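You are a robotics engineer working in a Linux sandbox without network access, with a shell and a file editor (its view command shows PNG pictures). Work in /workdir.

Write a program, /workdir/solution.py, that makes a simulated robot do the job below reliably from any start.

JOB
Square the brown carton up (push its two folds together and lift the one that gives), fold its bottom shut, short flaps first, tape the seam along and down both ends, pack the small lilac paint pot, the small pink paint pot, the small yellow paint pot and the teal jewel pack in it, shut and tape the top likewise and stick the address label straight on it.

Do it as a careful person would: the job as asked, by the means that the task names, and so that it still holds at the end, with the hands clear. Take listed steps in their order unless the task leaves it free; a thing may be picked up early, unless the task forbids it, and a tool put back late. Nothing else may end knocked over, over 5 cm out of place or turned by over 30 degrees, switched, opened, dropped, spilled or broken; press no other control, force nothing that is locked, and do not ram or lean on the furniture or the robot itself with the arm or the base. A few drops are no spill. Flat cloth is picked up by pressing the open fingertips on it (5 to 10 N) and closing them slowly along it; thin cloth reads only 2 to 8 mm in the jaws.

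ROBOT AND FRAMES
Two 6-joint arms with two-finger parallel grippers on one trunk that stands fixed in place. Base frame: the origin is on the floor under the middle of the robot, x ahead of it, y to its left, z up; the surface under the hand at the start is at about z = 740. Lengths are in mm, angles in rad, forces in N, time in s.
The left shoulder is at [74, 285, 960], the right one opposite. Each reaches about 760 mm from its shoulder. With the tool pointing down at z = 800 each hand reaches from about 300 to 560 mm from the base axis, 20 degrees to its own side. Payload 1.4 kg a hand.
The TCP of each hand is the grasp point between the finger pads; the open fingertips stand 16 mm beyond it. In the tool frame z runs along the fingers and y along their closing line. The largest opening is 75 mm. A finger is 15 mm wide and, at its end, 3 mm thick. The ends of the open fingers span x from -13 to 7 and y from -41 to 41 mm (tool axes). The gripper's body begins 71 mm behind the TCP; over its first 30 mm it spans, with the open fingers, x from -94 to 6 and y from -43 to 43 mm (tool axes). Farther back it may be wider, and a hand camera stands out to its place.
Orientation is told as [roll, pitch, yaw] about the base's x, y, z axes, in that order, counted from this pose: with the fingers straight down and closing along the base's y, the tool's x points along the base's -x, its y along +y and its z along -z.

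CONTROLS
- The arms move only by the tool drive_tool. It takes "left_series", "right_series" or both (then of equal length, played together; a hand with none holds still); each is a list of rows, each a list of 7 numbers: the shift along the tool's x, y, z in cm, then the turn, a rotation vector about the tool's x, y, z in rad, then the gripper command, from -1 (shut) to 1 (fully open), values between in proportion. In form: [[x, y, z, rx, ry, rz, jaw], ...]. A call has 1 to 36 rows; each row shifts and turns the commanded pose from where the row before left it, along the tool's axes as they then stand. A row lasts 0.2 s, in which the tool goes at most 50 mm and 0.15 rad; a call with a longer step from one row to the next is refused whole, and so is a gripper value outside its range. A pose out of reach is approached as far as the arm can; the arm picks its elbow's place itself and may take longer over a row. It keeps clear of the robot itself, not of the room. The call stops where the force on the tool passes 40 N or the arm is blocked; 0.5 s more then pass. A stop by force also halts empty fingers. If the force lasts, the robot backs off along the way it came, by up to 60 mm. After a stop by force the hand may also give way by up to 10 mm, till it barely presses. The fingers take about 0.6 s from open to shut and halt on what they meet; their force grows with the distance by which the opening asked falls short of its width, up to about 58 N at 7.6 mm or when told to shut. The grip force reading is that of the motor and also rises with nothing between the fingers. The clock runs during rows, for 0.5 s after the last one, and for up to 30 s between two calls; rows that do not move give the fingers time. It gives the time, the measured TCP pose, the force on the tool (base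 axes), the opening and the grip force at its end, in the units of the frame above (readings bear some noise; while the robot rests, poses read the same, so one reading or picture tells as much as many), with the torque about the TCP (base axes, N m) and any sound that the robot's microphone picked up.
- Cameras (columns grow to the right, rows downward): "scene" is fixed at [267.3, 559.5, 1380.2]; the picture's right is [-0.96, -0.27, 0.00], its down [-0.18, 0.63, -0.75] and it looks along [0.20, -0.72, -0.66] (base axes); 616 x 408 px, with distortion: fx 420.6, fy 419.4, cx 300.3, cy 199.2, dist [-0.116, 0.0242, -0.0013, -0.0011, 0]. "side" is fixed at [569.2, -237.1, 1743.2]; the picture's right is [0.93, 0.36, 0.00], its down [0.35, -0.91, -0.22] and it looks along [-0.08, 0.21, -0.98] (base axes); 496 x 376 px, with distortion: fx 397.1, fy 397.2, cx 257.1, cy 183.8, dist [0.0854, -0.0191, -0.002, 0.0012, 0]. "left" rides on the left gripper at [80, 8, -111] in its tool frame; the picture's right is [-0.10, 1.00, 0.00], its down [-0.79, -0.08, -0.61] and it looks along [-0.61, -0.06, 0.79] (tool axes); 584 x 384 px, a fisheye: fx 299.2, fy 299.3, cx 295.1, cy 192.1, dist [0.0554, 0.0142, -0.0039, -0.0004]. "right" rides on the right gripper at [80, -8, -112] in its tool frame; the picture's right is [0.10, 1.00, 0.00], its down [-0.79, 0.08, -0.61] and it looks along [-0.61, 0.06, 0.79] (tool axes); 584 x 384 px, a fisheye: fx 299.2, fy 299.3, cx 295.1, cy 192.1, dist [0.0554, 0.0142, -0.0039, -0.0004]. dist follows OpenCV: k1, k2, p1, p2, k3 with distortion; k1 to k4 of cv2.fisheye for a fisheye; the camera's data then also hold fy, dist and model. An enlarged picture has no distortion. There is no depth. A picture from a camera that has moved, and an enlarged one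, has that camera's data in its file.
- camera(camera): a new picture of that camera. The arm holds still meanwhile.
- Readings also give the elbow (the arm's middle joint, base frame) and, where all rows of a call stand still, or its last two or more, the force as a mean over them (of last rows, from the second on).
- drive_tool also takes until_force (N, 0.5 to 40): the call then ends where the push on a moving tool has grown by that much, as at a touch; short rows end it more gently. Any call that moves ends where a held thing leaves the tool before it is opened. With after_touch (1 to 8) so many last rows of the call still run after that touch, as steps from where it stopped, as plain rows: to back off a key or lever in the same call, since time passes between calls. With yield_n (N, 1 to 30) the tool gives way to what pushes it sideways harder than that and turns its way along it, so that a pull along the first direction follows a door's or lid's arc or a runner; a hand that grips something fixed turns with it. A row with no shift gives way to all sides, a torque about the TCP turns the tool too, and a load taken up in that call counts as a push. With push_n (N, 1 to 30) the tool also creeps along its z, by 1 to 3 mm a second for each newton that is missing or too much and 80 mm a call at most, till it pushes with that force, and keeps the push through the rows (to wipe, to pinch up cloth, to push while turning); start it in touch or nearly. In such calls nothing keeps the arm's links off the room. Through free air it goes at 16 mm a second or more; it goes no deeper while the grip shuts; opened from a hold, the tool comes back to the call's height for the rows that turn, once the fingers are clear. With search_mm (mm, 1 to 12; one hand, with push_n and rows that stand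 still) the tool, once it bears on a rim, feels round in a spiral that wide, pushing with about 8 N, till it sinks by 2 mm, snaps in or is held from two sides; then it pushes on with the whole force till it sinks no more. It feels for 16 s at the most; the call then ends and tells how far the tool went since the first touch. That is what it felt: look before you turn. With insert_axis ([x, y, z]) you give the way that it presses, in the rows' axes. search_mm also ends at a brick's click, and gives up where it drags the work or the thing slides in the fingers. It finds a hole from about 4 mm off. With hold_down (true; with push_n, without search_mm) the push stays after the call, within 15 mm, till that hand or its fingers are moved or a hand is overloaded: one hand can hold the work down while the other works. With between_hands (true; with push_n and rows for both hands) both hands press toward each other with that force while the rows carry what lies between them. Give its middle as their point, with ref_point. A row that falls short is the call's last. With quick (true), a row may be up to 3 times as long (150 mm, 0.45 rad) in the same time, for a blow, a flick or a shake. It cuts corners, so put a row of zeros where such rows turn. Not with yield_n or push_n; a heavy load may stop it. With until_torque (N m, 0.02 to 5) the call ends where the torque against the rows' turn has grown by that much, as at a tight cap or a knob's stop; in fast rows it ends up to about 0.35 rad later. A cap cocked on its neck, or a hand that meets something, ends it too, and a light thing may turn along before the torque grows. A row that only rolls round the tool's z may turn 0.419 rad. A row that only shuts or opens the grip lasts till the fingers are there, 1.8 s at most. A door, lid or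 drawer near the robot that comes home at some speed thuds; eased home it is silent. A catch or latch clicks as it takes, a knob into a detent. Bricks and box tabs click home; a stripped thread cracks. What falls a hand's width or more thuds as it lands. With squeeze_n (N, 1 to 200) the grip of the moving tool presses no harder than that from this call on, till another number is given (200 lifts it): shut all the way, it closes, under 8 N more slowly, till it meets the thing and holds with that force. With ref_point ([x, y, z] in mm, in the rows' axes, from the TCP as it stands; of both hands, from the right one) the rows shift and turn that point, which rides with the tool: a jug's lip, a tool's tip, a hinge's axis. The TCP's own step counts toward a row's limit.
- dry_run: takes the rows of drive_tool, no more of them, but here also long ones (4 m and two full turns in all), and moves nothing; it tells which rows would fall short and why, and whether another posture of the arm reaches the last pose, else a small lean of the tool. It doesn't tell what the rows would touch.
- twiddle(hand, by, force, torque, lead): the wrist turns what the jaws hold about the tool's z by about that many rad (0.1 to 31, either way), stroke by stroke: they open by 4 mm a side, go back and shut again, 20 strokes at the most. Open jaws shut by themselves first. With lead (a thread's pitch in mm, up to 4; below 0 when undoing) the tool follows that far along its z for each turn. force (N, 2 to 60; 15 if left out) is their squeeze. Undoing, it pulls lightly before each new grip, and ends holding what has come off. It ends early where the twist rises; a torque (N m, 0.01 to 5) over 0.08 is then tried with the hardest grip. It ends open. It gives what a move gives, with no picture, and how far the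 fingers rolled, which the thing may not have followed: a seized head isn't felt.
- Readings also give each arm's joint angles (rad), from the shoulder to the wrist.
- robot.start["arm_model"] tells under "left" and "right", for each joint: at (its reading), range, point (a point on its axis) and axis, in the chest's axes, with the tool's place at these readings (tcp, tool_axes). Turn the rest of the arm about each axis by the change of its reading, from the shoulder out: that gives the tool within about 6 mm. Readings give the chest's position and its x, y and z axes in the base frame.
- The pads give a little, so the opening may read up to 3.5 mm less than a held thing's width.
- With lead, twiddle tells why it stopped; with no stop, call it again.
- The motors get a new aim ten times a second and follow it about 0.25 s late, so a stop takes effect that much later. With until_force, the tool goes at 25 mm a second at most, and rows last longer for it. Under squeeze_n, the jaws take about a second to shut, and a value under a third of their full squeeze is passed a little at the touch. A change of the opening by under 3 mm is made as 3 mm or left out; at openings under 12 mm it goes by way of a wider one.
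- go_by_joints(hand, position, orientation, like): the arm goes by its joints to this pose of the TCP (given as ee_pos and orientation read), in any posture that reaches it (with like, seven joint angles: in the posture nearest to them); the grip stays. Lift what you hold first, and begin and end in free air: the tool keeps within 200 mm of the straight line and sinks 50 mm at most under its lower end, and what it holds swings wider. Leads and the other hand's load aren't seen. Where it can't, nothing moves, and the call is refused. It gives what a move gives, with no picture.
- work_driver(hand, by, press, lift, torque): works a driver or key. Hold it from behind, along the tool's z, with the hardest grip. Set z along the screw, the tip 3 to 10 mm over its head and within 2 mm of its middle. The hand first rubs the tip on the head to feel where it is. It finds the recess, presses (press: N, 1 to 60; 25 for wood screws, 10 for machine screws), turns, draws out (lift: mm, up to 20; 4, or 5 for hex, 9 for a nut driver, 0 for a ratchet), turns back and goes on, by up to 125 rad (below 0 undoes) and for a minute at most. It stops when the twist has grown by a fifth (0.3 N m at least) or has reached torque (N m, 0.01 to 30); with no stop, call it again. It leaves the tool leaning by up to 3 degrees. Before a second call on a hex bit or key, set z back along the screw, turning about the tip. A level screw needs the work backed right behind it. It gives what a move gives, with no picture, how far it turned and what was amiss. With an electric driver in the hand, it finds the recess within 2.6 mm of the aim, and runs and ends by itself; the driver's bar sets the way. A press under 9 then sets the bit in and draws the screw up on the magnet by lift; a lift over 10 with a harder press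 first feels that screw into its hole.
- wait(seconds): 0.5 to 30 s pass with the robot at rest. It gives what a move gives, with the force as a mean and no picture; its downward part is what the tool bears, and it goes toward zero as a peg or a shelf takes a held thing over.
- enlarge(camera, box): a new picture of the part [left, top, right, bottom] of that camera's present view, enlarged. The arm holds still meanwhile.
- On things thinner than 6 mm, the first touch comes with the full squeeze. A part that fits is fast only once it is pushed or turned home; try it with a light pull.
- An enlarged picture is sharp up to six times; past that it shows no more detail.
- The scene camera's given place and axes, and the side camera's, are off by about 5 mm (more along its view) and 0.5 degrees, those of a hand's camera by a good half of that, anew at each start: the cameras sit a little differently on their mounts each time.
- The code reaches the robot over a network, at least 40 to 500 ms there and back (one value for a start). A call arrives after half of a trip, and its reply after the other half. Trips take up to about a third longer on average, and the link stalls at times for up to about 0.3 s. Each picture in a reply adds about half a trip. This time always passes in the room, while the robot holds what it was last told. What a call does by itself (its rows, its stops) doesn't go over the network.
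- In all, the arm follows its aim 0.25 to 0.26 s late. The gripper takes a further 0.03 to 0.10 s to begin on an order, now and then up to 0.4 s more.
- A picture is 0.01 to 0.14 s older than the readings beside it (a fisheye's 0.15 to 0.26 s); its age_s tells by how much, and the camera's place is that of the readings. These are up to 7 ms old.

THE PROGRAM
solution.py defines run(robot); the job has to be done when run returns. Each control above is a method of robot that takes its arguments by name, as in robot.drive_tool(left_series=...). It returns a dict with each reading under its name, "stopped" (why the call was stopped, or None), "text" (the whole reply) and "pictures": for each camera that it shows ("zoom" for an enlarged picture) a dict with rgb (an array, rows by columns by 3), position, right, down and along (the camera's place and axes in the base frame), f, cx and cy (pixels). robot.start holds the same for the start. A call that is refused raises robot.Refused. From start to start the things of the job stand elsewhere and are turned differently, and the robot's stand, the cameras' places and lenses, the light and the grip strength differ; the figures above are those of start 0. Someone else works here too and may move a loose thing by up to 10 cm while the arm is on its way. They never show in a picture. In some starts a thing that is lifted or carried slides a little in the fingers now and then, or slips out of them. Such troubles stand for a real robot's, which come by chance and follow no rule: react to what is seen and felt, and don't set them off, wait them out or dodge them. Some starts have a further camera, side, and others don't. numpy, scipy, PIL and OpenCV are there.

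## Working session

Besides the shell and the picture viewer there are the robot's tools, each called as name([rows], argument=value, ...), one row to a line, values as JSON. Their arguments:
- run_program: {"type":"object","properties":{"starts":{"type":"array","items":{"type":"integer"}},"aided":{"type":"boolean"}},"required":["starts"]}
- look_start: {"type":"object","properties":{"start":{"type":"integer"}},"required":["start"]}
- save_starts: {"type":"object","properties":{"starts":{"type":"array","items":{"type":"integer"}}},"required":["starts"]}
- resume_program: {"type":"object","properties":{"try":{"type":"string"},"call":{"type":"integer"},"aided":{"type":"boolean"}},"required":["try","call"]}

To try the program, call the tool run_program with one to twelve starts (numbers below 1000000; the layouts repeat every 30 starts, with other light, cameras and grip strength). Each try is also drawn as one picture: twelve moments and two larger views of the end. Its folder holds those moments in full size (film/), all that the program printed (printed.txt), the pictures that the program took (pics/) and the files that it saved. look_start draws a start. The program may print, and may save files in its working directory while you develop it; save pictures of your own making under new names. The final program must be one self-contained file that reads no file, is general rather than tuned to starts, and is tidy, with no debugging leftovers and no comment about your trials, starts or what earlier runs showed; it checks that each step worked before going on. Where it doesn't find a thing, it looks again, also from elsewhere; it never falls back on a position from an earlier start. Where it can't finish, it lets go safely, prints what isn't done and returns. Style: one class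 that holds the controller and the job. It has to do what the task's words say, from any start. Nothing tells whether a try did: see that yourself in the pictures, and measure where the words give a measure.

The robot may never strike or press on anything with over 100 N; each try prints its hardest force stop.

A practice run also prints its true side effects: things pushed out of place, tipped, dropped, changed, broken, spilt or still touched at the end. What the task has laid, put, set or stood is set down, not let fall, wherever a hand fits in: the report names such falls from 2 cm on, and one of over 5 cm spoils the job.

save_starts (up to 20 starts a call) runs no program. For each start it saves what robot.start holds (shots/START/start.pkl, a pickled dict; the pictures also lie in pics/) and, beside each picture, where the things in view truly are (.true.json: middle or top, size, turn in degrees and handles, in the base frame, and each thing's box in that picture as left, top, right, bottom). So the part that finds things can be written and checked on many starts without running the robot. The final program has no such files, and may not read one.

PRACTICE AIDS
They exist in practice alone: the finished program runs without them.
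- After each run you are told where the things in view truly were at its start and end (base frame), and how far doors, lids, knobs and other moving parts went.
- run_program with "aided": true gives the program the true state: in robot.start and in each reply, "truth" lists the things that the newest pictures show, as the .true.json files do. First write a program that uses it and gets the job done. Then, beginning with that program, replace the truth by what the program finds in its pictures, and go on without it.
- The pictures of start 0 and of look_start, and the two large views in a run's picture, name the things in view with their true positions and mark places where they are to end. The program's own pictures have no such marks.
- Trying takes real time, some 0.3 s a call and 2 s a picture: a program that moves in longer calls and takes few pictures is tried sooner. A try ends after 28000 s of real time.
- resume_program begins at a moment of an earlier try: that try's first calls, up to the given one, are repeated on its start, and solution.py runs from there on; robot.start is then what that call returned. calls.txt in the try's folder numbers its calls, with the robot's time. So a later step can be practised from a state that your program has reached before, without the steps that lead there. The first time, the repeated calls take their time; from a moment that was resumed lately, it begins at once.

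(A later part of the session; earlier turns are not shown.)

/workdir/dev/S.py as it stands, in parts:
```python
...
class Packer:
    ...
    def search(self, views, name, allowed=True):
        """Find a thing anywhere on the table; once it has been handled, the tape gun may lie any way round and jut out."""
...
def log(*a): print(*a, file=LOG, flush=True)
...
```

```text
truly, at the end (base frame, mm): brown carton middle [421.0, -62.0, 792.0], turned -160.0 degrees; address label middle [403.0, -13.0, 845.0], turned -70.0 degrees; red tape gun middle [440.0, 316.0, 769.0], turned 8.0 degrees; brown carton back wall middle [366.0, 81.0, 792.0], turned to 91.3 degrees (shut 90.0, open 0.0); brown carton back top flap middle [379.0, 45.0, 843.0], turned to 90.2 degrees (shut 90.0, open 0.0); brown carton right top flap middle [324.0, -15.0, 839.0], turned to 90.6 degrees (shut 90.0, open 0.0); brown carton right wall middle [288.0, -29.0, 792.0], turned to 88.7 degrees (shut 90.0, open 0.0); label feeder middle [563.0, -327.0, 777.0], turned -97.0 degrees; brown carton front top flap middle [408.0, -26.0, 843.0], turned to 90.3 degrees (shut 90.0, open 0.0)
truly, parts that move: brown carton left bottom flap turns from 90 (shut) to 0 (open) degrees: 0 at the start, 0 to 164.6 on the way, 89.7 at the end; brown carton front bottom flap turns from 90 (shut) to 0 (open) degrees: 0 at the start, 0 to 90.5 on the way, 90 at the end; brown carton left wall turns from 90 (shut) to 0 (open) degrees: 2 at the start, 2 to 135 on the way, 88.7 at the end; brown carton back bottom flap turns from 90 (shut) to 0 (open) degrees: 0 at the start, -0.2 to 90.4 on the way, 90 at the end; brown carton back wall turns from 90 (shut) to 0 (open) degrees: 178 at the start, 45 to 178 on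 the way, 91.3 at the end; brown carton left top flap turns from 90 (shut) to 0 (open) degrees: 0 at the start, -1.5 to 149 on the way, 90 at the end; brown carton front top flap turns from 90 (shut) to 0 (open) degrees: 0 at the start, -3.7 to 90.4 on the way, 90.3 at the end; brown carton back top flap turns from 90 (shut) to 0 (open) degrees: 0 at the start, -1.7 to 90.4 on the way, 90.2 at the end
The parcel is packed, taped and labelled.

start 129: the program ran to its end; ended at 1665 s after 919 calls; force stops 0; side effects: none; picture: runs/119_start129/film.png
truly, at the start (base frame, mm): brown carton middle [451.0, -1.0, 742.0], turned -104.0 degrees; small lilac paint pot middle [574.0, -399.0, 759.0], turned -88.0 degrees; brown carton inside top [408.0, 10.0, 818.0], turned -104.0 degrees; small pink paint pot middle [415.0, -318.0, 759.0], turned 46.0 degrees; small yellow paint pot middle [251.0, -391.0, 759.0], turned -180.0 degrees; teal jewel pack middle [292.0, -300.0, 753.0], turned 9.0 degrees; address label middle [572.0, -283.0, 815.0], turned -95.0 degrees; brown carton front bottom flap middle [365.0, 21.0, 742.0], turned to 0.0 degrees (shut 90.0, open 0.0); brown carton left bottom flap middle [378.0, 54.0, 748.0], turned to 0.0 degrees (shut 90.0, open 0.0); brown carton back bottom flap middle [328.0, -124.0, 751.0], turned to 0.0 degrees (shut 90.0, open 0.0); brown carton left wall middle [460.0, 33.0, 748.0], turned to 2.0 degrees (shut 90.0, open 0.0); brown carton right bottom flap middle [323.0, -159.0, 744.0], turned to -0.0 degrees (shut 90.0, open 0.0); brown carton right wall middle [405.0, -181.0, 744.0], turned to 2.0 degrees (shut 90.0, open 0.0); brown carton back wall middle [414.0, -146.0, 751.0], turned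 to 178.0 degrees (shut 90.0, open 0.0); brown carton right top flap middle [487.0, -202.0, 744.0], turned to -0.0 degrees (shut 90.0, open 0.0); brown carton back top flap middle [500.0, -169.0, 751.0], turned to 0.0 degrees (shut 90.0, open 0.0)
truly, at the end (base frame, mm): brown carton middle [429.0, -35.0, 792.0], turned -158.0 degrees; address label middle [417.0, 8.0, 845.0], turned -68.0 degrees; red tape gun middle [392.0, 267.0, 769.0], turned 11.0 degrees; brown carton back wall middle [367.0, 106.0, 792.0], turned to 91.4 degrees (shut 90.0, open 0.0); brown carton back top flap middle [382.0, 71.0, 843.0], turned to 90.3 degrees (shut 90.0, open 0.0); brown carton right top flap middle [330.0, 8.0, 839.0], turned to 90.0 degrees (shut 90.0, open 0.0); brown carton right wall middle [295.0, -7.0, 792.0], turned to 88.6 degrees (shut 90.0, open 0.0); folded teal t-shirt middle [563.0, 495.0, 771.0], turned -89.0 degrees; brown carton left top flap middle [467.0, 63.0, 836.0], turned to 95.5 degrees (shut 90.0, open 0.0)
truly, parts that move: brown carton front bottom flap turns from 90 (shut) to 0 (open) degrees: 0 at the start, 0 to 90.7 on the way, 90 at the end; brown carton left bottom flap turns from 90 (shut) to 0 (open) degrees: 0 at the start, 0 to 164 on the way, 89.7 at the end; brown carton back bottom flap turns from 90 (shut) to 0 (open) degrees: 0 at the start, 0 to 90.5 on the way, 90 at the end; brown carton left wall turns from 90 (shut) to 0 (open) degrees: 2 at the start, 2 to 135 on the way, 88.6 at the end; brown carton right bottom flap turns from 90 (shut) to 0 (open) degrees: -0 at the start, -0 to 166.3 on the way, 89.7 at the end; brown carton right wall turns from 90 (shut) to 0 (open) degrees: 2 at the start, 2 to 135 on the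 way, 88.6 at the end; brown carton back wall turns from 90 (shut) to 0 (open) degrees: 178 at the start, 45 to 178 on the way, 91.4 at the end; brown carton right top flap turns from 90 (shut) to 0 (open) degrees: -0 at the start, -0.8 to 149 on the way, 90 at the end
The parcel is packed, taped and labelled.

start 130: the program ran to its end; ended at 1787 s after 1110 calls; force stops 0; side effects: none; picture: runs/119_start130/film.png
truly, at the start (base frame, mm): brown carton middle [524.0, 26.0, 742.0], turned -82.0 degrees; small lilac paint pot middle [468.0, -292.0, 759.0], turned 54.0 degrees; brown carton inside top [480.0, 20.0, 818.0], turned -82.0 degrees; small pink paint pot middle [399.0, -383.0, 759.0], turned -94.0 degrees; small yellow paint pot middle [388.0, -279.0, 759.0], turned -143.0 degrees; teal jewel pack middle [579.0, -412.0, 753.0], turned -94.0 degrees; address label middle [664.0, -290.0, 815.0], turned -89.0 degrees; brown carton left bottom flap middle [435.0, 50.0, 748.0], turned to 0.0 degrees (shut 90.0, open 0.0); brown carton front bottom flap middle [436.0, 14.0, 742.0], turned to 0.0 degrees (shut 90.0, open 0.0); brown carton back bottom flap middle [456.0, -134.0, 751.0], turned to 0.0 degrees (shut 90.0, open 0.0); brown carton left wall middle [519.0, 61.0, 748.0], turned to 2.0 degrees (shut 90.0, open 0.0); brown carton back wall middle [544.0, -122.0, 751.0], turned to 178.0 degrees (shut 90.0, open 0.0); brown carton left top flap middle [603.0, 73.0, 748.0], turned to 0.0 degrees (shut 90.0, open 0.0); brown carton front top flap middle [612.0, 38.0, 742.0], turned to 0.0 degrees (shut 90.0, open 0.0); red tape gun middle [537.0, 264.0, 769.0], turned 10.0 degrees; brown carton back top flap middle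 [632.0, -110.0, 751.0], turned to 0.0 degrees (shut 90.0, open 0.0)
truly, at the end (base frame, mm): brown carton middle [459.0, -54.0, 792.0], turned -155.0 degrees; address label middle [441.0, -8.0, 845.0], turned -64.0 degrees; brown carton back wall middle [390.0, 83.0, 792.0], turned to 91.5 degrees (shut 90.0, open 0.0); brown carton back top flap middle [406.0, 49.0, 843.0], turned to 90.2 degrees (shut 90.0, open 0.0); brown carton right wall middle [323.0, -33.0, 792.0], turned to 88.5 degrees (shut 90.0, open 0.0); brown carton right top flap middle [357.0, -16.0, 839.0], turned to 90.0 degrees (shut 90.0, open 0.0); red tape gun middle [537.0, 262.0, 769.0], turned 10.0 degrees
truly, parts that move: brown carton left bottom flap turns from 90 (shut) to 0 (open) degrees: 0 at the start, 0 to 164.8 on the way, 89.7 at the end; brown carton front bottom flap turns from 90 (shut) to 0 (open) degrees: 0 at the start, -0.1 to 90.5 on the way, 90 at the end; brown carton back bottom flap turns from 90 (shut) to 0 (open) degrees: 0 at the start, -0.5 to 90.4 on the way, 90 at the end; brown carton left wall turns from 90 (shut) to 0 (open) degrees: 2 at the start, 2 to 135 on the way, 88.5 at the end; brown carton back wall turns from 90 (shut) to 0 (open) degrees: 178 at the start, 45 to 178 on the way, 91.5 at the end; brown carton left top flap turns from 90 (shut) to 0 (open) degrees: 0 at the start, -1.4 to 149.1 on the way, 89.9 at the end; brown carton front top flap turns from 90 (shut) to 0 (open) degrees: 0 at the start, -0.4 to 89.8 on the way, 89.8 at the end; brown carton back top flap turns from 90 (shut) to 0 (open) degrees: 0 at the start, -1.1 to 90.4 on the way, 90.2 at the end
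The parcel is packed, taped and labelled.

start 131: the program ran to its end; ended at 1691 s after 1000 calls; force stops 0; side effects: none; picture: runs/119_start131/film.png
truly, at the start (base frame, mm): brown carton middle [382.0, 15.0, 742.0], turned -53.0 degrees; small lilac paint pot middle [276.0, -183.0, 759.0], turned -1.0 degrees; brown carton inside top [346.0, -12.0, 818.0], turned -53.0 degrees; small pink paint pot middle [287.0, -400.0, 759.0], turned -91.0 degrees; small yellow paint pot middle [436.0, -459.0, 759.0], turned -169.0 degrees; teal jewel pack middle [400.0, -367.0, 753.0], turned -2.0 degrees; address label middle [539.0, -335.0, 815.0], turned -99.0 degrees; brown carton left bottom flap middle [293.0, -8.0, 748.0], turned to 0.0 degrees (shut 90.0, open 0.0); brown carton front bottom flap middle [311.0, -39.0, 742.0], turned to 0.0 degrees (shut 90.0, open 0.0); brown carton left wall middle [361.0, 43.0, 748.0], turned to 2.0 degrees (shut 90.0, open 0.0); brown carton back bottom flap middle [401.0, -158.0, 751.0], turned to 0.0 degrees (shut 90.0, open 0.0); brown carton left top flap middle [429.0, 94.0, 748.0], turned to 0.0 degrees (shut 90.0, open 0.0); brown carton front top flap middle [453.0, 68.0, 742.0], turned to 0.0 degrees (shut 90.0, open 0.0); brown carton back wall middle [472.0, -105.0, 751.0], turned to 178.0 degrees (shut 90.0, open 0.0); brown carton back top flap middle [543.0, -52.0, 751.0], turned to 0.0 degrees (shut 90.0, open 0.0); label feeder middle [565.0, -339.0, 777.0], turned -99.0 degrees
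truly, at the end (base frame, mm): brown carton middle [425.0, -62.0, 792.0], turned -160.0 degrees; address label middle [415.0, -19.0, 845.0], turned -71.0 degrees; red tape gun middle [427.0, 275.0, 769.0], turned 8.0 degrees; brown carton back wall middle [370.0, 81.0, 792.0], turned to 91.6 degrees (shut 90.0, open 0.0); brown carton back top flap middle [383.0, 45.0, 843.0], turned to 90.4 degrees (shut 90.0, open 0.0); brown carton right top flap middle [328.0, -15.0, 836.0], turned to 94.1 degrees (shut 90.0, open 0.0); label feeder middle [565.0, -339.0, 777.0], turned -99.0 degrees; brown carton right wall middle [292.0, -28.0, 792.0], turned to 88.4 degrees (shut 90.0, open 0.0); folded teal t-shirt middle [563.0, 495.0, 771.0], turned -89.0 degrees; brown carton front top flap middle [412.0, -26.0, 843.0], turned to 90.3 degrees (shut 90.0, open 0.0)
truly, parts that move: brown carton left bottom flap turns from 90 (shut) to 0 (open) degrees: 0 at the start, 0 to 165.4 on the way, 89.7 at the end; brown carton front bottom flap turns from 90 (shut) to 0 (open) degrees: 0 at the start, -0.5 to 90.5 on the way, 90 at the end; brown carton left wall turns from 90 (shut) to 0 (open) degrees: 2 at the start, 2 to 135 on the way, 88.4 at the end; brown carton back bottom flap turns from 90 (shut) to 0 (open) degrees: 0 at the start, -0.9 to 90.4 on the way, 90 at the end; brown carton left top flap turns from 90 (shut) to 0 (open) degrees: 0 at the start, -1.2 to 149 on the way, 90.5 at the end; brown carton front top flap turns from 90 (shut) to 0 (open) degrees: 0 at the start, -4.1 to 90.4 on the way, 90.3 at the end; brown carton back wall turns from 90 (shut) to 0 (open) degrees: 178 at the start, 45 to 178 on the way, 91.6 at the end; brown carton back top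 flap turns from 90 (shut) to 0 (open) degrees: 0 at the start, -0.6 to 90.5 on the way, 90.4 at the end
The parcel is packed, taped and labelled.

start 132: the program ran to its end; ended at 1420 s after 811 calls; force stops 0; side effects: class jewels was dropped, not set down; teal jewel pack was let fall 24 cm into its place; picture: runs/119_start132/film.png
truly, at the start (base frame, mm): small lilac paint pot middle [605.0, -66.0, 759.0], turned -57.0 degrees; brown carton inside top [393.0, 184.0, 818.0], turned -38.0 degrees; small pink paint pot middle [467.0, -82.0, 759.0], turned 165.0 degrees; small yellow paint pot middle [756.0, -78.0, 759.0], turned 25.0 degrees; teal jewel pack middle [653.0, -182.0, 753.0], turned -66.0 degrees; address label middle [667.0, -14.0, 815.0], turned -47.0 degrees; brown carton left bottom flap middle [341.0, 173.0, 748.0], turned to 0.0 degrees (shut 90.0, open 0.0); brown carton front bottom flap middle [366.0, 149.0, 742.0], turned to 0.0 degrees (shut 90.0, open 0.0); brown carton left wall middle [393.0, 241.0, 748.0], turned to 2.0 degrees (shut 90.0, open 0.0); brown carton left top flap middle [445.0, 308.0, 748.0], turned to 0.0 degrees (shut 90.0, open 0.0); brown carton back bottom flap middle [485.0, 57.0, 751.0], turned to 0.0 degrees (shut 90.0, open 0.0); red tape gun middle [277.0, 383.0, 769.0], turned 54.0 degrees; brown carton front top flap middle [475.0, 289.0, 742.0], turned to 0.0 degrees (shut 90.0, open 0.0); brown carton back wall middle [539.0, 127.0, 751.0], turned to 178.0 degrees (shut 90.0, open 0.0); brown carton right bottom flap middle [515.0, 39.0, 744.0], turned to -0.0 degrees (shut 90.0, open 0.0); brown carton back top flap middle [594.0, 197.0, 751.0], turned to 0.0 degrees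 (shut 90.0, open 0.0)
truly, at the end (base frame, mm): brown carton middle [466.0, -33.0, 792.0], turned -130.0 degrees; small lilac paint pot middle [417.0, -21.0, 765.0], turned 151.0 degrees; brown carton inside top [408.0, 16.0, 748.0], turned -130.0 degrees; small pink paint pot middle [360.0, 26.0, 765.0], turned -17.0 degrees; small yellow paint pot middle [756.0, -78.0, 759.0], turned 25.0 degrees; teal jewel pack middle [375.0, -79.0, 782.0], turned 51.0 degrees; address label middle [667.0, -14.0, 815.0], turned -47.0 degrees; red tape gun middle [278.0, 385.0, 769.0], turned 53.0 degrees; folded teal t-shirt middle [189.0, 607.0, 771.0], turned -44.0 degrees; folded teal t-shirt middle [193.0, 617.0, 750.0], turned -46.0 degrees; brown carton right top flap middle [333.0, -72.0, 877.0], turned to -1.4 degrees (shut 90.0, open 0.0); brown carton back top flap middle [346.0, 62.0, 881.0], turned to 0.9 degrees (shut 90.0, open 0.0); brown carton right wall middle [334.0, -71.0, 792.0], turned to 88.1 degrees (shut 90.0, open 0.0); brown carton left top flap middle [478.0, 100.0, 877.0], turned to 1.2 degrees (shut 90.0, open 0.0); brown carton back wall middle [346.0, 62.0, 792.0], turned to 91.9 degrees (shut 90.0, open 0.0); brown carton left wall middle [478.0, 100.0, 792.0], turned to 88.1 degrees (shut 90.0, open 0.0)
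truly, parts that move: brown carton left bottom flap turns from 90 (shut) to 0 (open) degrees: 0 at the start, 0 to 165.4 on the way, 91 at the end; brown carton front bottom flap turns from 90 (shut) to 0 (open) degrees: 0 at the start, -0.3 to 90.5 on the way, 90.3 at the end; brown carton left wall turns from 90 (shut) to 0 (open) degrees: 2 at the start, 2 to 135 on the way, 88.1 at the end; brown carton left top flap turns from 90 (shut) to 0 (open) degrees: 0 at the start, 0 to 1.2 on the way, 1.2 at the end; brown carton back bottom flap turns from 90 (shut) to 0 (open) degrees: 0 at the start, 0 to 90.5 on the way, 90.3 at the end; brown carton front top flap turns from 90 (shut) to 0 (open) degrees: 0 at the start, -0.1 to 2.2 on the way, 0.1 at the end; brown carton back wall turns from 90 (shut) to 0 (open) degrees: 178 at the start, 45 to 178 on the way, 91.9 at the end; brown carton right bottom flap turns from 90 (shut) to 0 (open) degrees: -0 at the start, -0.1 to 166.4 on the way, 90 at the end
Trying to pack the goods: the jewel pack is not to be seen
Trying to pack the goods: the jewel pack is not to be seen
Trying to pack the goods: the jewel pack is not to be seen
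Not done: pack the goods, shut and tape the top, stick the label on

start 133: the program ran to its end; ended at 1537 s after 898 calls; force stops 0; side effects: none; picture: runs/119_start133/film.png
truly, at the start (base frame, mm): brown carton middle [493.0, 96.0, 742.0], turned -119.0 degrees; small lilac paint pot middle [339.0, -236.0, 759.0], turned 139.0 degrees; brown carton inside top [454.0, 118.0, 818.0], turned -119.0 degrees; small pink paint pot middle [615.0, -149.0, 759.0], turned 144.0 degrees; small yellow paint pot middle [430.0, -349.0, 759.0], turned -16.0 degrees; teal jewel pack middle [346.0, -377.0, 753.0], turned -134.0 degrees; address label middle [599.0, -273.0, 815.0], turned -93.0 degrees; brown carton back bottom flap middle [342.0, 10.0, 751.0], turned to 0.0 degrees (shut 90.0, open 0.0); brown carton right bottom flap middle [328.0, -23.0, 744.0], turned to -0.0 degrees (shut 90.0, open 0.0); brown carton front bottom flap middle [416.0, 140.0, 742.0], turned to 0.0 degrees (shut 90.0, open 0.0); brown carton back wall middle [420.0, -34.0, 751.0], turned to 178.0 degrees (shut 90.0, open 0.0); brown carton right wall middle [402.0, -65.0, 744.0], turned to 2.0 degrees (shut 90.0, open 0.0); brown carton left bottom flap middle [437.0, 169.0, 748.0], turned to 0.0 degrees (shut 90.0, open 0.0); brown carton left wall middle [510.0, 127.0, 748.0], turned to 2.0 degrees (shut 90.0, open 0.0); brown carton back top flap middle [497.0, -78.0, 751.0], turned to 0.0 degrees (shut 90.0, open 0.0); brown carton front top flap middle [571.0, 53.0, 742.0], turned to 0.0 degrees (shut 90.0, open 0.0)
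truly, at the end (base frame, mm): brown carton middle [423.0, -64.0, 792.0], turned -160.0 degrees; address label middle [408.0, -18.0, 845.0], turned -70.0 degrees; red tape gun middle [487.0, 313.0, 769.0], turned 7.0 degrees; brown carton back wall middle [366.0, 79.0, 792.0], turned to 91.6 degrees (shut 90.0, open 0.0); brown carton back top flap middle [379.0, 43.0, 843.0], turned to 90.2 degrees (shut 90.0, open 0.0); brown carton right top flap middle [325.0, -17.0, 839.0], turned to 89.9 degrees (shut 90.0, open 0.0); brown carton right wall middle [289.0, -31.0, 792.0], turned to 88.4 degrees (shut 90.0, open 0.0); brown carton front top flap middle [410.0, -28.0, 843.0], turned to 90.2 degrees (shut 90.0, open 0.0)
truly, parts that move: brown carton back bottom flap turns from 90 (shut) to 0 (open) degrees: 0 at the start, -0.3 to 90.4 on the way, 90 at the end; brown carton right bottom flap turns from 90 (shut) to 0 (open) degrees: -0 at the start, -0 to 164.8 on the way, 89.7 at the end; brown carton front bottom flap turns from 90 (shut) to 0 (open) degrees: 0 at the start, -0.6 to 90.5 on the way, 90 at the end; brown carton back wall turns from 90 (shut) to 0 (open) degrees: 178 at the start, 45 to 178 on the way, 91.6 at the end; brown carton right wall turns from 90 (shut) to 0 (open) degrees: 2 at the start, 2 to 135 on the way, 88.4 at the end; brown carton left bottom flap turns from 90 (shut) to 0 (open) degrees: 0 at the start, 0 to 164.3 on the way, 89.7 at the end; brown carton left wall turns from 90 (shut) to 0 (open) degrees: 2 at the start, 2 to 135 on the way, 88.4 at the end; brown carton back top flap turns from 90 (shut) to 0 (open) degrees: 0 at the start, -0.9 to 90.4 on the way, 90.2 at the end
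The parcel is packed, taped and labelled.

start 134: the program ran to its end; ended at 1642 s after 983 calls; force stops 0; side effects: none; picture: runs/119_start134/film.png
truly, at the start (base frame, mm): brown carton middle [416.0, 211.0, 742.0], turned -45.0 degrees; small lilac paint pot middle [641.0, 3.0, 759.0], turned -165.0 degrees; brown carton inside top [384.0, 179.0, 818.0], turned -45.0 degrees; small pink paint pot middle [621.0, -259.0, 759.0], turned -101.0 degrees; small yellow paint pot middle [716.0, -121.0, 759.0], turned -36.0 degrees; teal jewel pack middle [532.0, -160.0, 753.0], turned 174.0 degrees; address label middle [748.0, 13.0, 815.0], turned -45.0 degrees; brown carton left bottom flap middle [331.0, 175.0, 748.0], turned to 0.0 degrees (shut 90.0, open 0.0); brown carton left wall middle [391.0, 236.0, 748.0], turned to 2.0 degrees (shut 90.0, open 0.0); brown carton front bottom flap middle [353.0, 148.0, 742.0], turned to 0.0 degrees (shut 90.0, open 0.0); brown carton left top flap middle [451.0, 296.0, 748.0], turned to 0.0 degrees (shut 90.0, open 0.0); red tape gun middle [264.0, 354.0, 769.0], turned 55.0 degrees; brown carton front top flap middle [479.0, 274.0, 742.0], turned to 0.0 degrees (shut 90.0, open 0.0); brown carton back bottom flap middle [459.0, 42.0, 751.0], turned to 0.0 degrees (shut 90.0, open 0.0); brown carton back wall middle [522.0, 105.0, 751.0], turned to 178.0 degrees (shut 90.0, open 0.0); brown carton right bottom flap middle [487.0, 20.0, 744.0], turned to -0.0 degrees (shut 90.0, open 0.0)
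truly, at the end (base frame, mm): brown carton middle [466.0, -23.0, 792.0], turned -147.0 degrees; address label middle [439.0, 16.0, 845.0], turned -57.0 degrees; red tape gun middle [262.0, 357.0, 769.0], turned 54.0 degrees; brown carton back wall middle [378.0, 103.0, 792.0], turned to 92.3 degrees (shut 90.0, open 0.0); brown carton back top flap middle [399.0, 71.0, 843.0], turned to 90.4 degrees (shut 90.0, open 0.0); brown carton right wall middle [328.0, -20.0, 792.0], turned to 87.7 degrees (shut 90.0, open 0.0); brown carton right top flap middle [359.0, 1.0, 836.0], turned to 94.4 degrees (shut 90.0, open 0.0); brown carton left top flap middle [485.0, 78.0, 837.0], turned to 92.7 degrees (shut 90.0, open 0.0)
truly, parts that move: brown carton left bottom flap turns from 90 (shut) to 0 (open) degrees: 0 at the start, 0 to 159.1 on the way, 89.7 at the end; brown carton left wall turns from 90 (shut) to 0 (open) degrees: 2 at the start, 2 to 135 on the way, 87.7 at the end; brown carton front bottom flap turns from 90 (shut) to 0 (open) degrees: 0 at the start, -1.5 to 90.5 on the way, 90 at the end; brown carton left top flap turns from 90 (shut) to 0 (open) degrees: 0 at the start, -1.5 to 163.5 on the way, 92.7 at the end; brown carton front top flap turns from 90 (shut) to 0 (open) degrees: 0 at the start, -0.2 to 90.4 on the way, 90.3 at the end; brown carton back bottom flap turns from 90 (shut) to 0 (open) degrees: 0 at the start, -0.4 to 90.5 on the way, 90 at the end; brown carton back wall turns from 90 (shut) to 0 (open) degrees: 178 at the start, 45 to 178 on the way, 92.3 at the end; brown carton right bottom flap turns from 90 (shut) to 0 (open) degrees: -0 at the start, -0 to 166.6 on the way, 89.7 at the end
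The parcel is packed, taped and labelled.

start 136: the program ran to its end; ended at 1368 s after 969 calls; force stops 0; side effects: none; picture: runs/119_start136/film.png
truly, at the start (base frame, mm): brown carton middle [507.0, 48.0, 742.0], turned -112.0 degrees; small lilac paint pot middle [494.0, -273.0, 759.0], turned -89.0 degrees; brown carton inside top [466.0, 65.0, 818.0], turned -112.0 degrees; small pink paint pot middle [413.0, -282.0, 759.0], turned 114.0 degrees; small yellow paint pot middle [321.0, -279.0, 759.0], turned 173.0 degrees; teal jewel pack middle [357.0, -395.0, 753.0], turned -139.0 degrees; address label middle [591.0, -257.0, 815.0], turned -85.0 degrees; brown carton back bottom flap middle [369.0, -57.0, 751.0], turned to 0.0 degrees (shut 90.0, open 0.0); brown carton right bottom flap middle [359.0, -91.0, 744.0], turned to -0.0 degrees (shut 90.0, open 0.0); brown carton front bottom flap middle [425.0, 82.0, 742.0], turned to 0.0 degrees (shut 90.0, open 0.0); brown carton left bottom flap middle [442.0, 113.0, 748.0], turned to 0.0 degrees (shut 90.0, open 0.0); brown carton right wall middle [437.0, -123.0, 744.0], turned to 2.0 degrees (shut 90.0, open 0.0); brown carton back wall middle [451.0, -91.0, 751.0], turned to 178.0 degrees (shut 90.0, open 0.0); brown carton left wall middle [521.0, 81.0, 748.0], turned to 2.0 degrees (shut 90.0, open 0.0); brown carton back top flap middle [533.0, -124.0, 751.0], turned to 0.0 degrees (shut 90.0, open 0.0); label feeder middle [617.0, -255.0, 777.0], turned -85.0 degrees
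truly, at the end (base frame, mm): brown carton middle [422.0, -67.0, 792.0], turned -159.0 degrees; address label middle [410.0, -22.0, 845.0], turned -69.0 degrees; red tape gun middle [478.0, 315.0, 769.0], turned 9.0 degrees; brown carton back wall middle [365.0, 76.0, 792.0], turned to 91.3 degrees (shut 90.0, open 0.0); brown carton back top flap middle [378.0, 40.0, 843.0], turned to 90.3 degrees (shut 90.0, open 0.0); brown carton right top flap middle [324.0, -21.0, 839.0], turned to 90.4 degrees (shut 90.0, open 0.0); brown carton right wall middle [289.0, -35.0, 792.0], turned to 88.7 degrees (shut 90.0, open 0.0); brown carton front top flap middle [408.0, -31.0, 843.0], turned to 90.3 degrees (shut 90.0, open 0.0)
truly, parts that move: brown carton back bottom flap turns from 90 (shut) to 0 (open) degrees: 0 at the start, -0.5 to 90.4 on the way, 90 at the end; brown carton right bottom flap turns from 90 (shut) to 0 (open) degrees: -0 at the start, -0 to 158.4 on the way, 89.7 at the end; brown carton front bottom flap turns from 90 (shut) to 0 (open) degrees: 0 at the start, -0.1 to 90.4 on the way, 90 at the end; brown carton left bottom flap turns from 90 (shut) to 0 (open) degrees: 0 at the start, 0 to 164.1 on the way, 89.7 at the end; brown carton right wall turns from 90 (shut) to 0 (open) degrees: 2 at the start, 2 to 135 on the way, 88.7 at the end; brown carton back wall turns from 90 (shut) to 0 (open) degrees: 178 at the start, 45 to 178 on the way, 91.3 at the end; brown carton left wall turns from 90 (shut) to 0 (open) degrees: 2 at the start, 2 to 135 on the way, 88.7 at the end; brown carton back top flap turns from 90 (shut) to 0 (open) degrees: 0 at the start, 0 to 90.6 on the way, 90.3 at the end
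The parcel is packed, taped and labelled.

start 137: the program ran to its end; ended at 1392 s after 933 calls; force stops 0; side effects: none; picture: runs/119_start137/film.png
truly, at the start (base frame, mm): brown carton middle [528.0, 43.0, 742.0], turned -121.0 degrees; small lilac paint pot middle [303.0, -196.0, 759.0], turned 74.0 degrees; brown carton inside top [489.0, 66.0, 818.0], turned -121.0 degrees; small pink paint pot middle [589.0, -221.0, 759.0], turned -107.0 degrees; small yellow paint pot middle [415.0, -444.0, 759.0], turned -108.0 degrees; teal jewel pack middle [365.0, -359.0, 753.0], turned -19.0 degrees; address label middle [563.0, -388.0, 815.0], turned -112.0 degrees; brown carton back bottom flap middle [374.0, -39.0, 751.0], turned to 0.0 degrees (shut 90.0, open 0.0); brown carton right bottom flap middle [359.0, -71.0, 744.0], turned to -0.0 degrees (shut 90.0, open 0.0); brown carton front bottom flap middle [452.0, 89.0, 742.0], turned to 0.0 degrees (shut 90.0, open 0.0); brown carton back wall middle [450.0, -85.0, 751.0], turned to 178.0 degrees (shut 90.0, open 0.0); brown carton right wall middle [432.0, -115.0, 744.0], turned to 2.0 degrees (shut 90.0, open 0.0); brown carton left bottom flap middle [473.0, 117.0, 748.0], turned to 0.0 degrees (shut 90.0, open 0.0); brown carton right top flap middle [505.0, -159.0, 744.0], turned to -0.0 degrees (shut 90.0, open 0.0); brown carton back top flap middle [526.0, -131.0, 751.0], turned to 0.0 degrees (shut 90.0, open 0.0); brown carton left wall middle [546.0, 73.0, 748.0], turned to 2.0 degrees (shut 90.0, open 0.0)
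truly, at the end (base frame, mm): brown carton middle [430.0, -77.0, 792.0], turned -157.0 degrees; address label middle [413.0, -31.0, 845.0], turned -66.0 degrees; red tape gun middle [469.0, 273.0, 769.0], turned 12.0 degrees; brown carton right top flap middle [330.0, -36.0, 839.0], turned to 90.0 degrees (shut 90.0, open 0.0); brown carton right wall middle [295.0, -51.0, 792.0], turned to 88.6 degrees (shut 90.0, open 0.0); brown carton back wall middle [366.0, 63.0, 792.0], turned to 91.4 degrees (shut 90.0, open 0.0); brown carton back top flap middle [381.0, 28.0, 843.0], turned to 90.3 degrees (shut 90.0, open 0.0); brown carton front top flap middle [415.0, -42.0, 843.0], turned to 90.3 degrees (shut 90.0, open 0.0)
truly, parts that move: brown carton back bottom flap turns from 90 (shut) to 0 (open) degrees: 0 at the start, -0.2 to 90.4 on the way, 90 at the end; brown carton right bottom flap turns from 90 (shut) to 0 (open) degrees: -0 at the start, -0 to 163.9 on the way, 89.7 at the end; brown carton front bottom flap turns from 90 (shut) to 0 (open) degrees: 0 at the start, 0 to 90.5 on the way, 90 at the end; brown carton back wall turns from 90 (shut) to 0 (open) degrees: 178 at the start, 45 to 178 on the way, 91.4 at the end; brown carton right wall turns from 90 (shut) to 0 (open) degrees: 2 at the start, 2 to 135 on the way, 88.6 at the end; brown carton left bottom flap turns from 90 (shut) to 0 (open) degrees: 0 at the start, 0 to 164.6 on the way, 89.7 at the end; brown carton right top flap turns from 90 (shut) to 0 (open) degrees: -0 at the start, -0.6 to 149.1 on the way, 90 at the end; brown carton back top flap turns from 90 (shut) to 0 (open) degrees: 0 at the start, -2 to 90.5 on the way, 90.3 at the end
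The parcel is packed, taped and labelled.
```

```bash
cd /workdir; cp v/final_114.py solution.py; for d in runs/119_start*; do echo "== $d"; grep "^!!\|left the tool\|would meet\|force" $d/log.txt | grep -v "leg " | cut -c1-210 | head -8; done
```

```text
== runs/119_start125
== runs/119_start126
== runs/119_start127
#182 note: None right hand out of reach, approached as far as the arm can: row 8 (row 8: the arm would meet the robot's body; short by 16.0 mm and 0.052 rad)
#461 note: 'stopped in row 2 (right hand): the held thing left the tool; the commanded pose is now the measured one' heard: thud stopped in row 2 (right hand): the held thing left the tool; the commanded pose i
== runs/119_start128
== runs/119_start129
== runs/119_start130
== runs/119_start131
#170 note: None left hand out of reach, approached as far as the arm can: row 8 (row 8: the arm would meet the robot's body; short by 11.0 mm and 0.0 rad)
#174 note: None left hand out of reach, approached as far as the arm can: row 6 (row 6: the arm would meet the robot's body; short by 4.0 mm and 0.017 rad)
#206 note: None left hand out of reach, approached as far as the arm can: row 1 (row 1: the arm would meet the robot's body; short by 16.0 mm and 0.035 rad)
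== runs/119_start132
#180 note: None right hand out of reach, approached as far as the arm can: row 4 (row 4: the arm would meet the robot's body; short by 5.0 mm and 0.0 rad)
#182 note: None right hand out of reach, approached as far as the arm can: row 2 (row 2: the arm would meet the robot's body; short by 6.0 mm and 0.0 rad)
#707 note: 'stopped in row 15 (right hand): the held thing left the tool; the commanded pose is now the measured one' heard: thud stopped in row 15 (right hand): the held thing left the tool; the commanded pose
!! TROUBLE pack the goods Trouble('the jewel pack is not to be seen') [('pack', 2480), ('_put', 2803), ('put_in', 2455), ('relocate', 1617), ('take', 1520), ('locate', 1296)]
!! TROUBLE pack the goods Trouble('the jewel pack is not to be seen') [('set_up', 1899), ('position', 1672), ('make_room', 1661), ('relocate', 1617), ('take', 1520), ('locate', 1296)]
!! TROUBLE pack the goods Trouble('the jewel pack is not to be seen') [('set_up', 1899), ('position', 1672), ('make_room', 1661), ('relocate', 1617), ('take', 1520), ('locate', 1296)]
== runs/119_start133
== runs/119_start134
== runs/119_start136
#657 note: 'stopped in row 2 (right hand): the held thing left the tool; the commanded pose is now the measured one' stopped in row 2 (right hand): the held thing left the tool; the commanded pose is now the me
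== runs/119_start137
```

```bash
cd /workdir; awk '/^#6[6-9][0-9]|^#70[0-9]/' runs/119_start132/log.txt | grep -v "T:  None" | cut -c1-170 | tail -42; echo; awk '/^#4(4[5-9]|5[0-9]|6[0-9])/' runs/119_start127/log.txt | grep -v "T:  None" | cut -c1-150; echo; awk '/^#6(4[5-9]|5[0-9])/' runs/119_start136/log.txt | grep -v "T:  None" | cut -c1-150; grep -n "^70[0-9] " runs/119_start132/calls.txt | tr '\n' ';'
```

```text
#661   leg 3 l err [ 2. -2.  2.] F [-5.  4.  1.] w0 r err [-8.  4. -1.] F [ 2. -2. -3.] w0 
#663   leg 4 l err [-1. -1.  2.] F [-8. -0.  0.] w0 r err [1. 3. 2.] F [ 3.  2. -2.] w0 
#668   saw carton (399 12 56°) [843.  86.   0.   1.  -2.  -1.] m0.72
#674   saw carton (397 15 57°) [843.  88.   1.   0.   0.  -0.] m0.69
#675   leg 1 l err [-5.  0. -5.] F [ 6.  0. -1.] w0 r err [ 1.  3. -0.] F [-2. -1.  2.] w0 
#678   leg 2 l err [-3.  3. -2.] F [ 7.  5. -2.] w0 r err [-1.  1. -2.] F [-6. -6.  2.] w0 
#680   leg 3 l err [ 1. -1.  1.] F [-4.  3.  0.] w0 r err [-7.  5. -2.] F [-1. -4.  2.] w0 
#682   leg 4 l err [1. 2. 2.] F [-7. -0.  1.] w0 r err [-3.  2. -3.] F [ 1.  2. -4.] w0 
#687   saw carton (405 12 50°) [843.  87.  -1.   2.  -1.  -1.] m0.65
#687 t1260 >> choose_station carton (380 -40 52°) 0 100
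#687 t1260 >> put_in jewel pack 1
#687 t1260 >>> take jewel pack
#693   saw jewel pack (650 -185 114°)  m0.61
#698   saw jewel pack (648 -186 114°)  m0.58
#699   leg 1 r err [-5.  1. -0.] F [2. 1. 2.] w74 
#702   leg 2 r err [-9. -2.  3.] F [2. 1. 8.] w75 
#705   leg 3 r err [ -5.  -2. -11.] F [-2. -1. -2.] w49 
#705 t1291 >>> convey jewel pack
#707 note: 'stopped in row 15 (right hand): the held thing left the tool; the commanded pose is now the measured one' heard: thud stopped in row 15 (right hand): the held
#709 t1300 >>> relocate jewel pack
#709 t1300 >>>> take jewel pack 0

#446   saw lilac pot (388 -351 2°)  m0.92
#451   saw lilac pot (388 -351 2°)  m0.92
#452   leg 1 r err [-7.  2. -0.] F [1. 1. 2.] w64 
#455   leg 2 r err [-5.  2. -1.] F [-0.  0.  2.] w64 
#458   leg 3 r err [-4.  0. -3.] F [ 0.  1. -4.] w44 
#458 t808 >>> convey lilac pot
#461 note: 'stopped in row 2 (right hand): the held thing left the tool; the commanded pose is now the measured one' heard: thud stopped in row 2 (rig
#463 t814 >>> take lilac pot
#468   saw lilac pot (394 -348 0°)  m0.88

#648   saw pink pot (478 -382 -11°)  m0.90
#649   leg 1 r err [-5. -0.  0.] F [1. 1. 1.] w63 
#652   leg 2 r err [-2. -1. -1.] F [ 1. -1.  2.] w63 
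#655   leg 3 r err [-3.  1. -5.] F [-0. -0. -3.] w44 
#655 t908 >>> convey pink pot
#657 note: 'stopped in row 2 (right hand): the held thing left the tool; the commanded pose is now the measured one' stopped in row 2 (right hand): th
#659 t913 >>> take pink pot
700:700 1281.5 s drive_tool;701:701 1282.8 s drive_tool;702:702 1284.4 s drive_tool;703:703 1285.6 s drive_tool;704:704 1289.4 s drive_tool;705:705 1291.2 s drive_tool;706:706 1292.6 s drive_tool;707:707 1297.8 s drive_tool;708:708 1298.8 s go_by_joints;709:709 1300.0 s drive_tool;
```

```bash
cd /workdir; cat > solution.py <<'E'
def run(robot):
    r = robot.start
    print(r['right_ee_pos'], r['right_orientation'], r['right_width'], r['right_grasp_force'])
    robot.enlarge(camera='right', box=[190, 120, 400, 300])
    robot.camera(camera='right')
    robot.camera(camera='scene')
E
```

```text
(no output)
```

resume_program(try="119_start132", call=706)

```text
start 132: the program ran to its end; ended at 1294 s after 3 calls; force stops 0; side effects: class jewels is still touched; picture: runs/120_start132/film.png
truly, at the start (base frame, mm): small lilac paint pot middle [605.0, -66.0, 759.0], turned -57.0 degrees; brown carton inside top [393.0, 184.0, 818.0], turned -38.0 degrees; small pink paint pot middle [467.0, -82.0, 759.0], turned 165.0 degrees; small yellow paint pot middle [756.0, -78.0, 759.0], turned 25.0 degrees; teal jewel pack middle [653.0, -182.0, 753.0], turned -66.0 degrees; address label middle [667.0, -14.0, 815.0], turned -47.0 degrees; brown carton left bottom flap middle [341.0, 173.0, 748.0], turned to 0.0 degrees (shut 90.0, open 0.0); brown carton front bottom flap middle [366.0, 149.0, 742.0], turned to 0.0 degrees (shut 90.0, open 0.0); brown carton left wall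 middle [393.0, 241.0, 748.0], turned to 2.0 degrees (shut 90.0, open 0.0); brown carton left top flap middle [445.0, 308.0, 748.0], turned to 0.0 degrees (shut 90.0, open 0.0); brown carton back bottom flap middle [485.0, 57.0, 751.0], turned to 0.0 degrees (shut 90.0, open 0.0); red tape gun middle [277.0, 383.0, 769.0], turned 54.0 degrees; brown carton front top flap middle [475.0, 289.0, 742.0], turned to 0.0 degrees (shut 90.0, open 0.0); brown carton back wall middle [539.0, 127.0, 751.0], turned to 178.0 degrees (shut 90.0, open 0.0); brown carton right bottom flap middle [515.0, 39.0, 744.0], turned to -0.0 degrees (shut 90.0, open 0.0); brown carton back top flap middle [594.0, 197.0, 751.0], turned to 0.0 degrees (shut 90.0, open 0.0)
truly, at the end (base frame, mm): brown carton middle [466.0, -33.0, 792.0], turned -130.0 degrees; small lilac paint pot middle [417.0, -22.0, 765.0], turned 150.0 degrees; brown carton inside top [408.0, 17.0, 748.0], turned -130.0 degrees; small pink paint pot middle [362.0, 21.0, 765.0], turned -14.0 degrees; small yellow paint pot middle [756.0, -78.0, 759.0], turned 25.0 degrees; teal jewel pack middle [656.0, -183.0, 793.0], turned -44.0 degrees; address label middle [667.0, -14.0, 815.0], turned -47.0 degrees; label feeder middle [686.0, 4.0, 777.0], turned -47.0 degrees; brown carton front top flap middle [466.0, -33.0, 881.0], turned to 0.1 degrees (shut 90.0, open 0.0); red tape gun middle [302.0, 396.0, 769.0], turned 85.0 degrees; brown carton front bottom flap middle [437.0, -8.0, 742.0], turned to 90.3 degrees (shut 90.0, open 0.0); brown carton left bottom flap middle [455.0, 70.0, 746.0], turned to 91.0 degrees (shut 90.0, open 0.0); brown carton left wall middle [478.0, 100.0, 792.0], turned to 88.1 degrees (shut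 90.0, open 0.0); brown carton right wall middle [334.0, -71.0, 792.0], turned to 88.1 degrees (shut 90.0, open 0.0); brown carton left top flap middle [478.0, 100.0, 877.0], turned to 1.2 degrees (shut 90.0, open 0.0); folded teal t-shirt middle [189.0, 607.0, 771.0], turned -44.0 degrees
truly, parts that move: brown carton left bottom flap turns from 90 (shut) to 0 (open) degrees: 0 at the start, 0 to 165.4 on the way, 91 at the end; brown carton front bottom flap turns from 90 (shut) to 0 (open) degrees: 0 at the start, -0.3 to 90.5 on the way, 90.3 at the end; brown carton left wall turns from 90 (shut) to 0 (open) degrees: 2 at the start, 2 to 135 on the way, 88.1 at the end; brown carton left top flap turns from 90 (shut) to 0 (open) degrees: 0 at the start, 0 to 1.2 on the way, 1.2 at the end; brown carton back bottom flap turns from 90 (shut) to 0 (open) degrees: 0 at the start, 0 to 90.5 on the way, 90.3 at the end; brown carton front top flap turns from 90 (shut) to 0 (open) degrees: 0 at the start, -0.1 to 3.6 on the way, 0.1 at the end; brown carton back wall turns from 90 (shut) to 0 (open) degrees: 178 at the start, 45 to 178 on the way, 91.9 at the end; brown carton right bottom flap turns from 90 (shut) to 0 (open) degrees: -0 at the start, -0.1 to 166.4 on the way, 90 at the end
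[652.6, -176.4, 812.4] [0.274, -0.408, -0.74] 49.1 13.9
```

```bash
cd /workdir; cp v/final_114.py solution.py; python3 - <<'E'
import glob,cv2,numpy as np
fs=sorted(glob.glob('runs/120_start132/pics/*.png')); print(fs)
ims=[cv2.imread(f) for f in fs]; ims=[cv2.resize(i,(int(i.shape[1]*330/i.shape[0]),330)) for i in ims]
cv2.imwrite('v/a.png',np.hstack(ims))
E
```

```text
['runs/120_start132/pics/755_zoom.png', 'runs/120_start132/pics/756_right.png', 'runs/120_start132/pics/757_scene.png']
```

View /workdir/v/a.png

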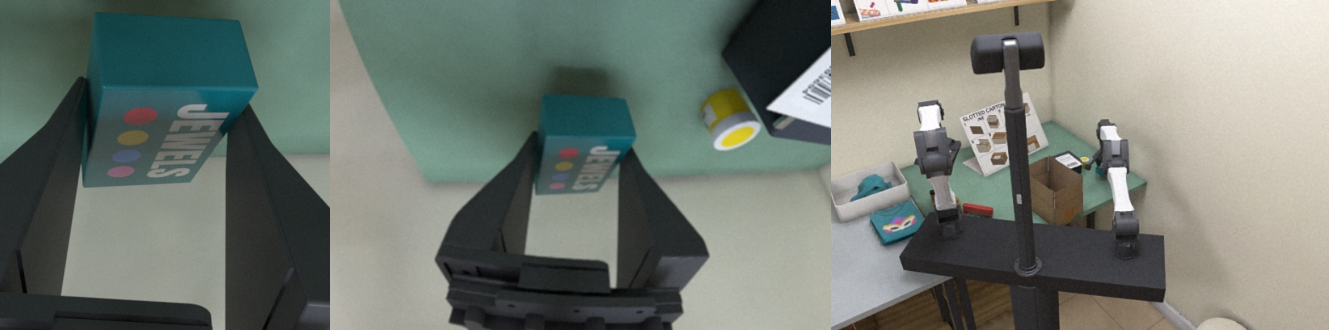

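```bash
cd /workdir; python3 - <<'E'
import glob,re,collections
W=collections.defaultdict(list)
for f in sorted(glob.glob('runs/1[01][0239]_start*/log.txt')):
    L=open(f).read().splitlines(); ctx=None
    for i,l in enumerate(L):
        m=re.search(r'(>+) convey (\w+)',l)
        if m:
            w=[re.search(r'w(\d+)',x) for x in L[max(0,i-8):i] if 'leg 3 r' in x]
            pos=[re.search(r'\((\d+ -?\d+)',x).group(1) for x in L[max(0,i-14):i] if 'saw '+m.group(2) in x]
            par=next((x for x in L[i::-1] if re.search(r'\d '+'>'*(len(m.group(1))-1)+r' \w',x)),'')
            if w and w[-1]: W[m.group(2)=='jewel','put' if 'put_in' in par else 'rel'].append((int(w[-1].group(1)),f.split('/')[1].replace('_start',':'),pos[-1] if pos else ''))
for k,v in W.items():
    print(k,sorted(collections.Counter(w for w,*_ in v).items()))
    print('   ',[x for x in v if x[0]>(46 if k[0] else 45)])
E
grep -n "def hold_of" -A14 src/*.py
```

```text
(False, 'rel') [(38, 1), (43, 2), (44, 59), (45, 6)]
    []
(False, 'put') [(39, 1), (40, 1), (42, 1), (43, 12), (44, 93), (45, 3), (46, 2)]
    [(46, '112:104', '645 -143'), (46, '119:127', '638 -299')]
(True, 'put') [(44, 25), (45, 1), (46, 1), (47, 5), (48, 4), (49, 1)]
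    [(47, '100:42', '649 -187'), (47, '103:67', '337 -463'), (48, '103:81', '594 -201'), (48, '112:102', '656 -186'), (47, '112:108', '385 -437'), (47, '112:99', '311 -487'), (48, '119:125', '318 -421'), (47, '119:128', '439 -357'), (48, '119:130', '573 -415'), (49, '119:132', '648 -186')]
(True, 'rel') [(44, 7), (45, 1), (47, 1), (48, 1)]
    [(48, '100:39', '247 -273'), (47, '103:64', '699 -158')]
src/b_see.py:279:def hold_of(name, place, pose):
src/b_see.py-280-    """The middle of a thing's foot and points all round it, in the axes of the tool that holds it."""
src/b_see.py-281-    return (place.at + TABLE * UP - pose[0]) @ pose[1], cargo_of(name, place, pose)
src/b_see.py-282-
src/b_see.py-283-
src/b_see.py-284-def bottom_is_up(views, place):
src/b_see.py-285-    """Whether the standing carton shows the orange tape along its upper face."""
src/b_see.py-286-    for view in views:
src/b_see.py-287-        blues = []
src/b_see.py-288-        for lane in ((-6, 0, 6), (-60, -48, 48, 60)):
src/b_see.py-289-            points = place.at + np.insert(lattice(range(-96, 97, 8), lane), 2, RIM['bottom'], 1)[None] @ turn('z', place.yaw).T
src/b_see.py-290-            pixels = project(view, points)
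src/b_see.py-291-            tint = lookup(view.tint, pixels)[in_view(view, points, pixels)]
src/b_see.py-292-            blues.append(tint[(tint[:, 0] > .3) & (tint[:, 1] < 0), 1])
src/b_see.py-293-        if min(map(len, blues)) > 25 and np.median(blues[1]) - np.median(blues[0]) > .27:
```

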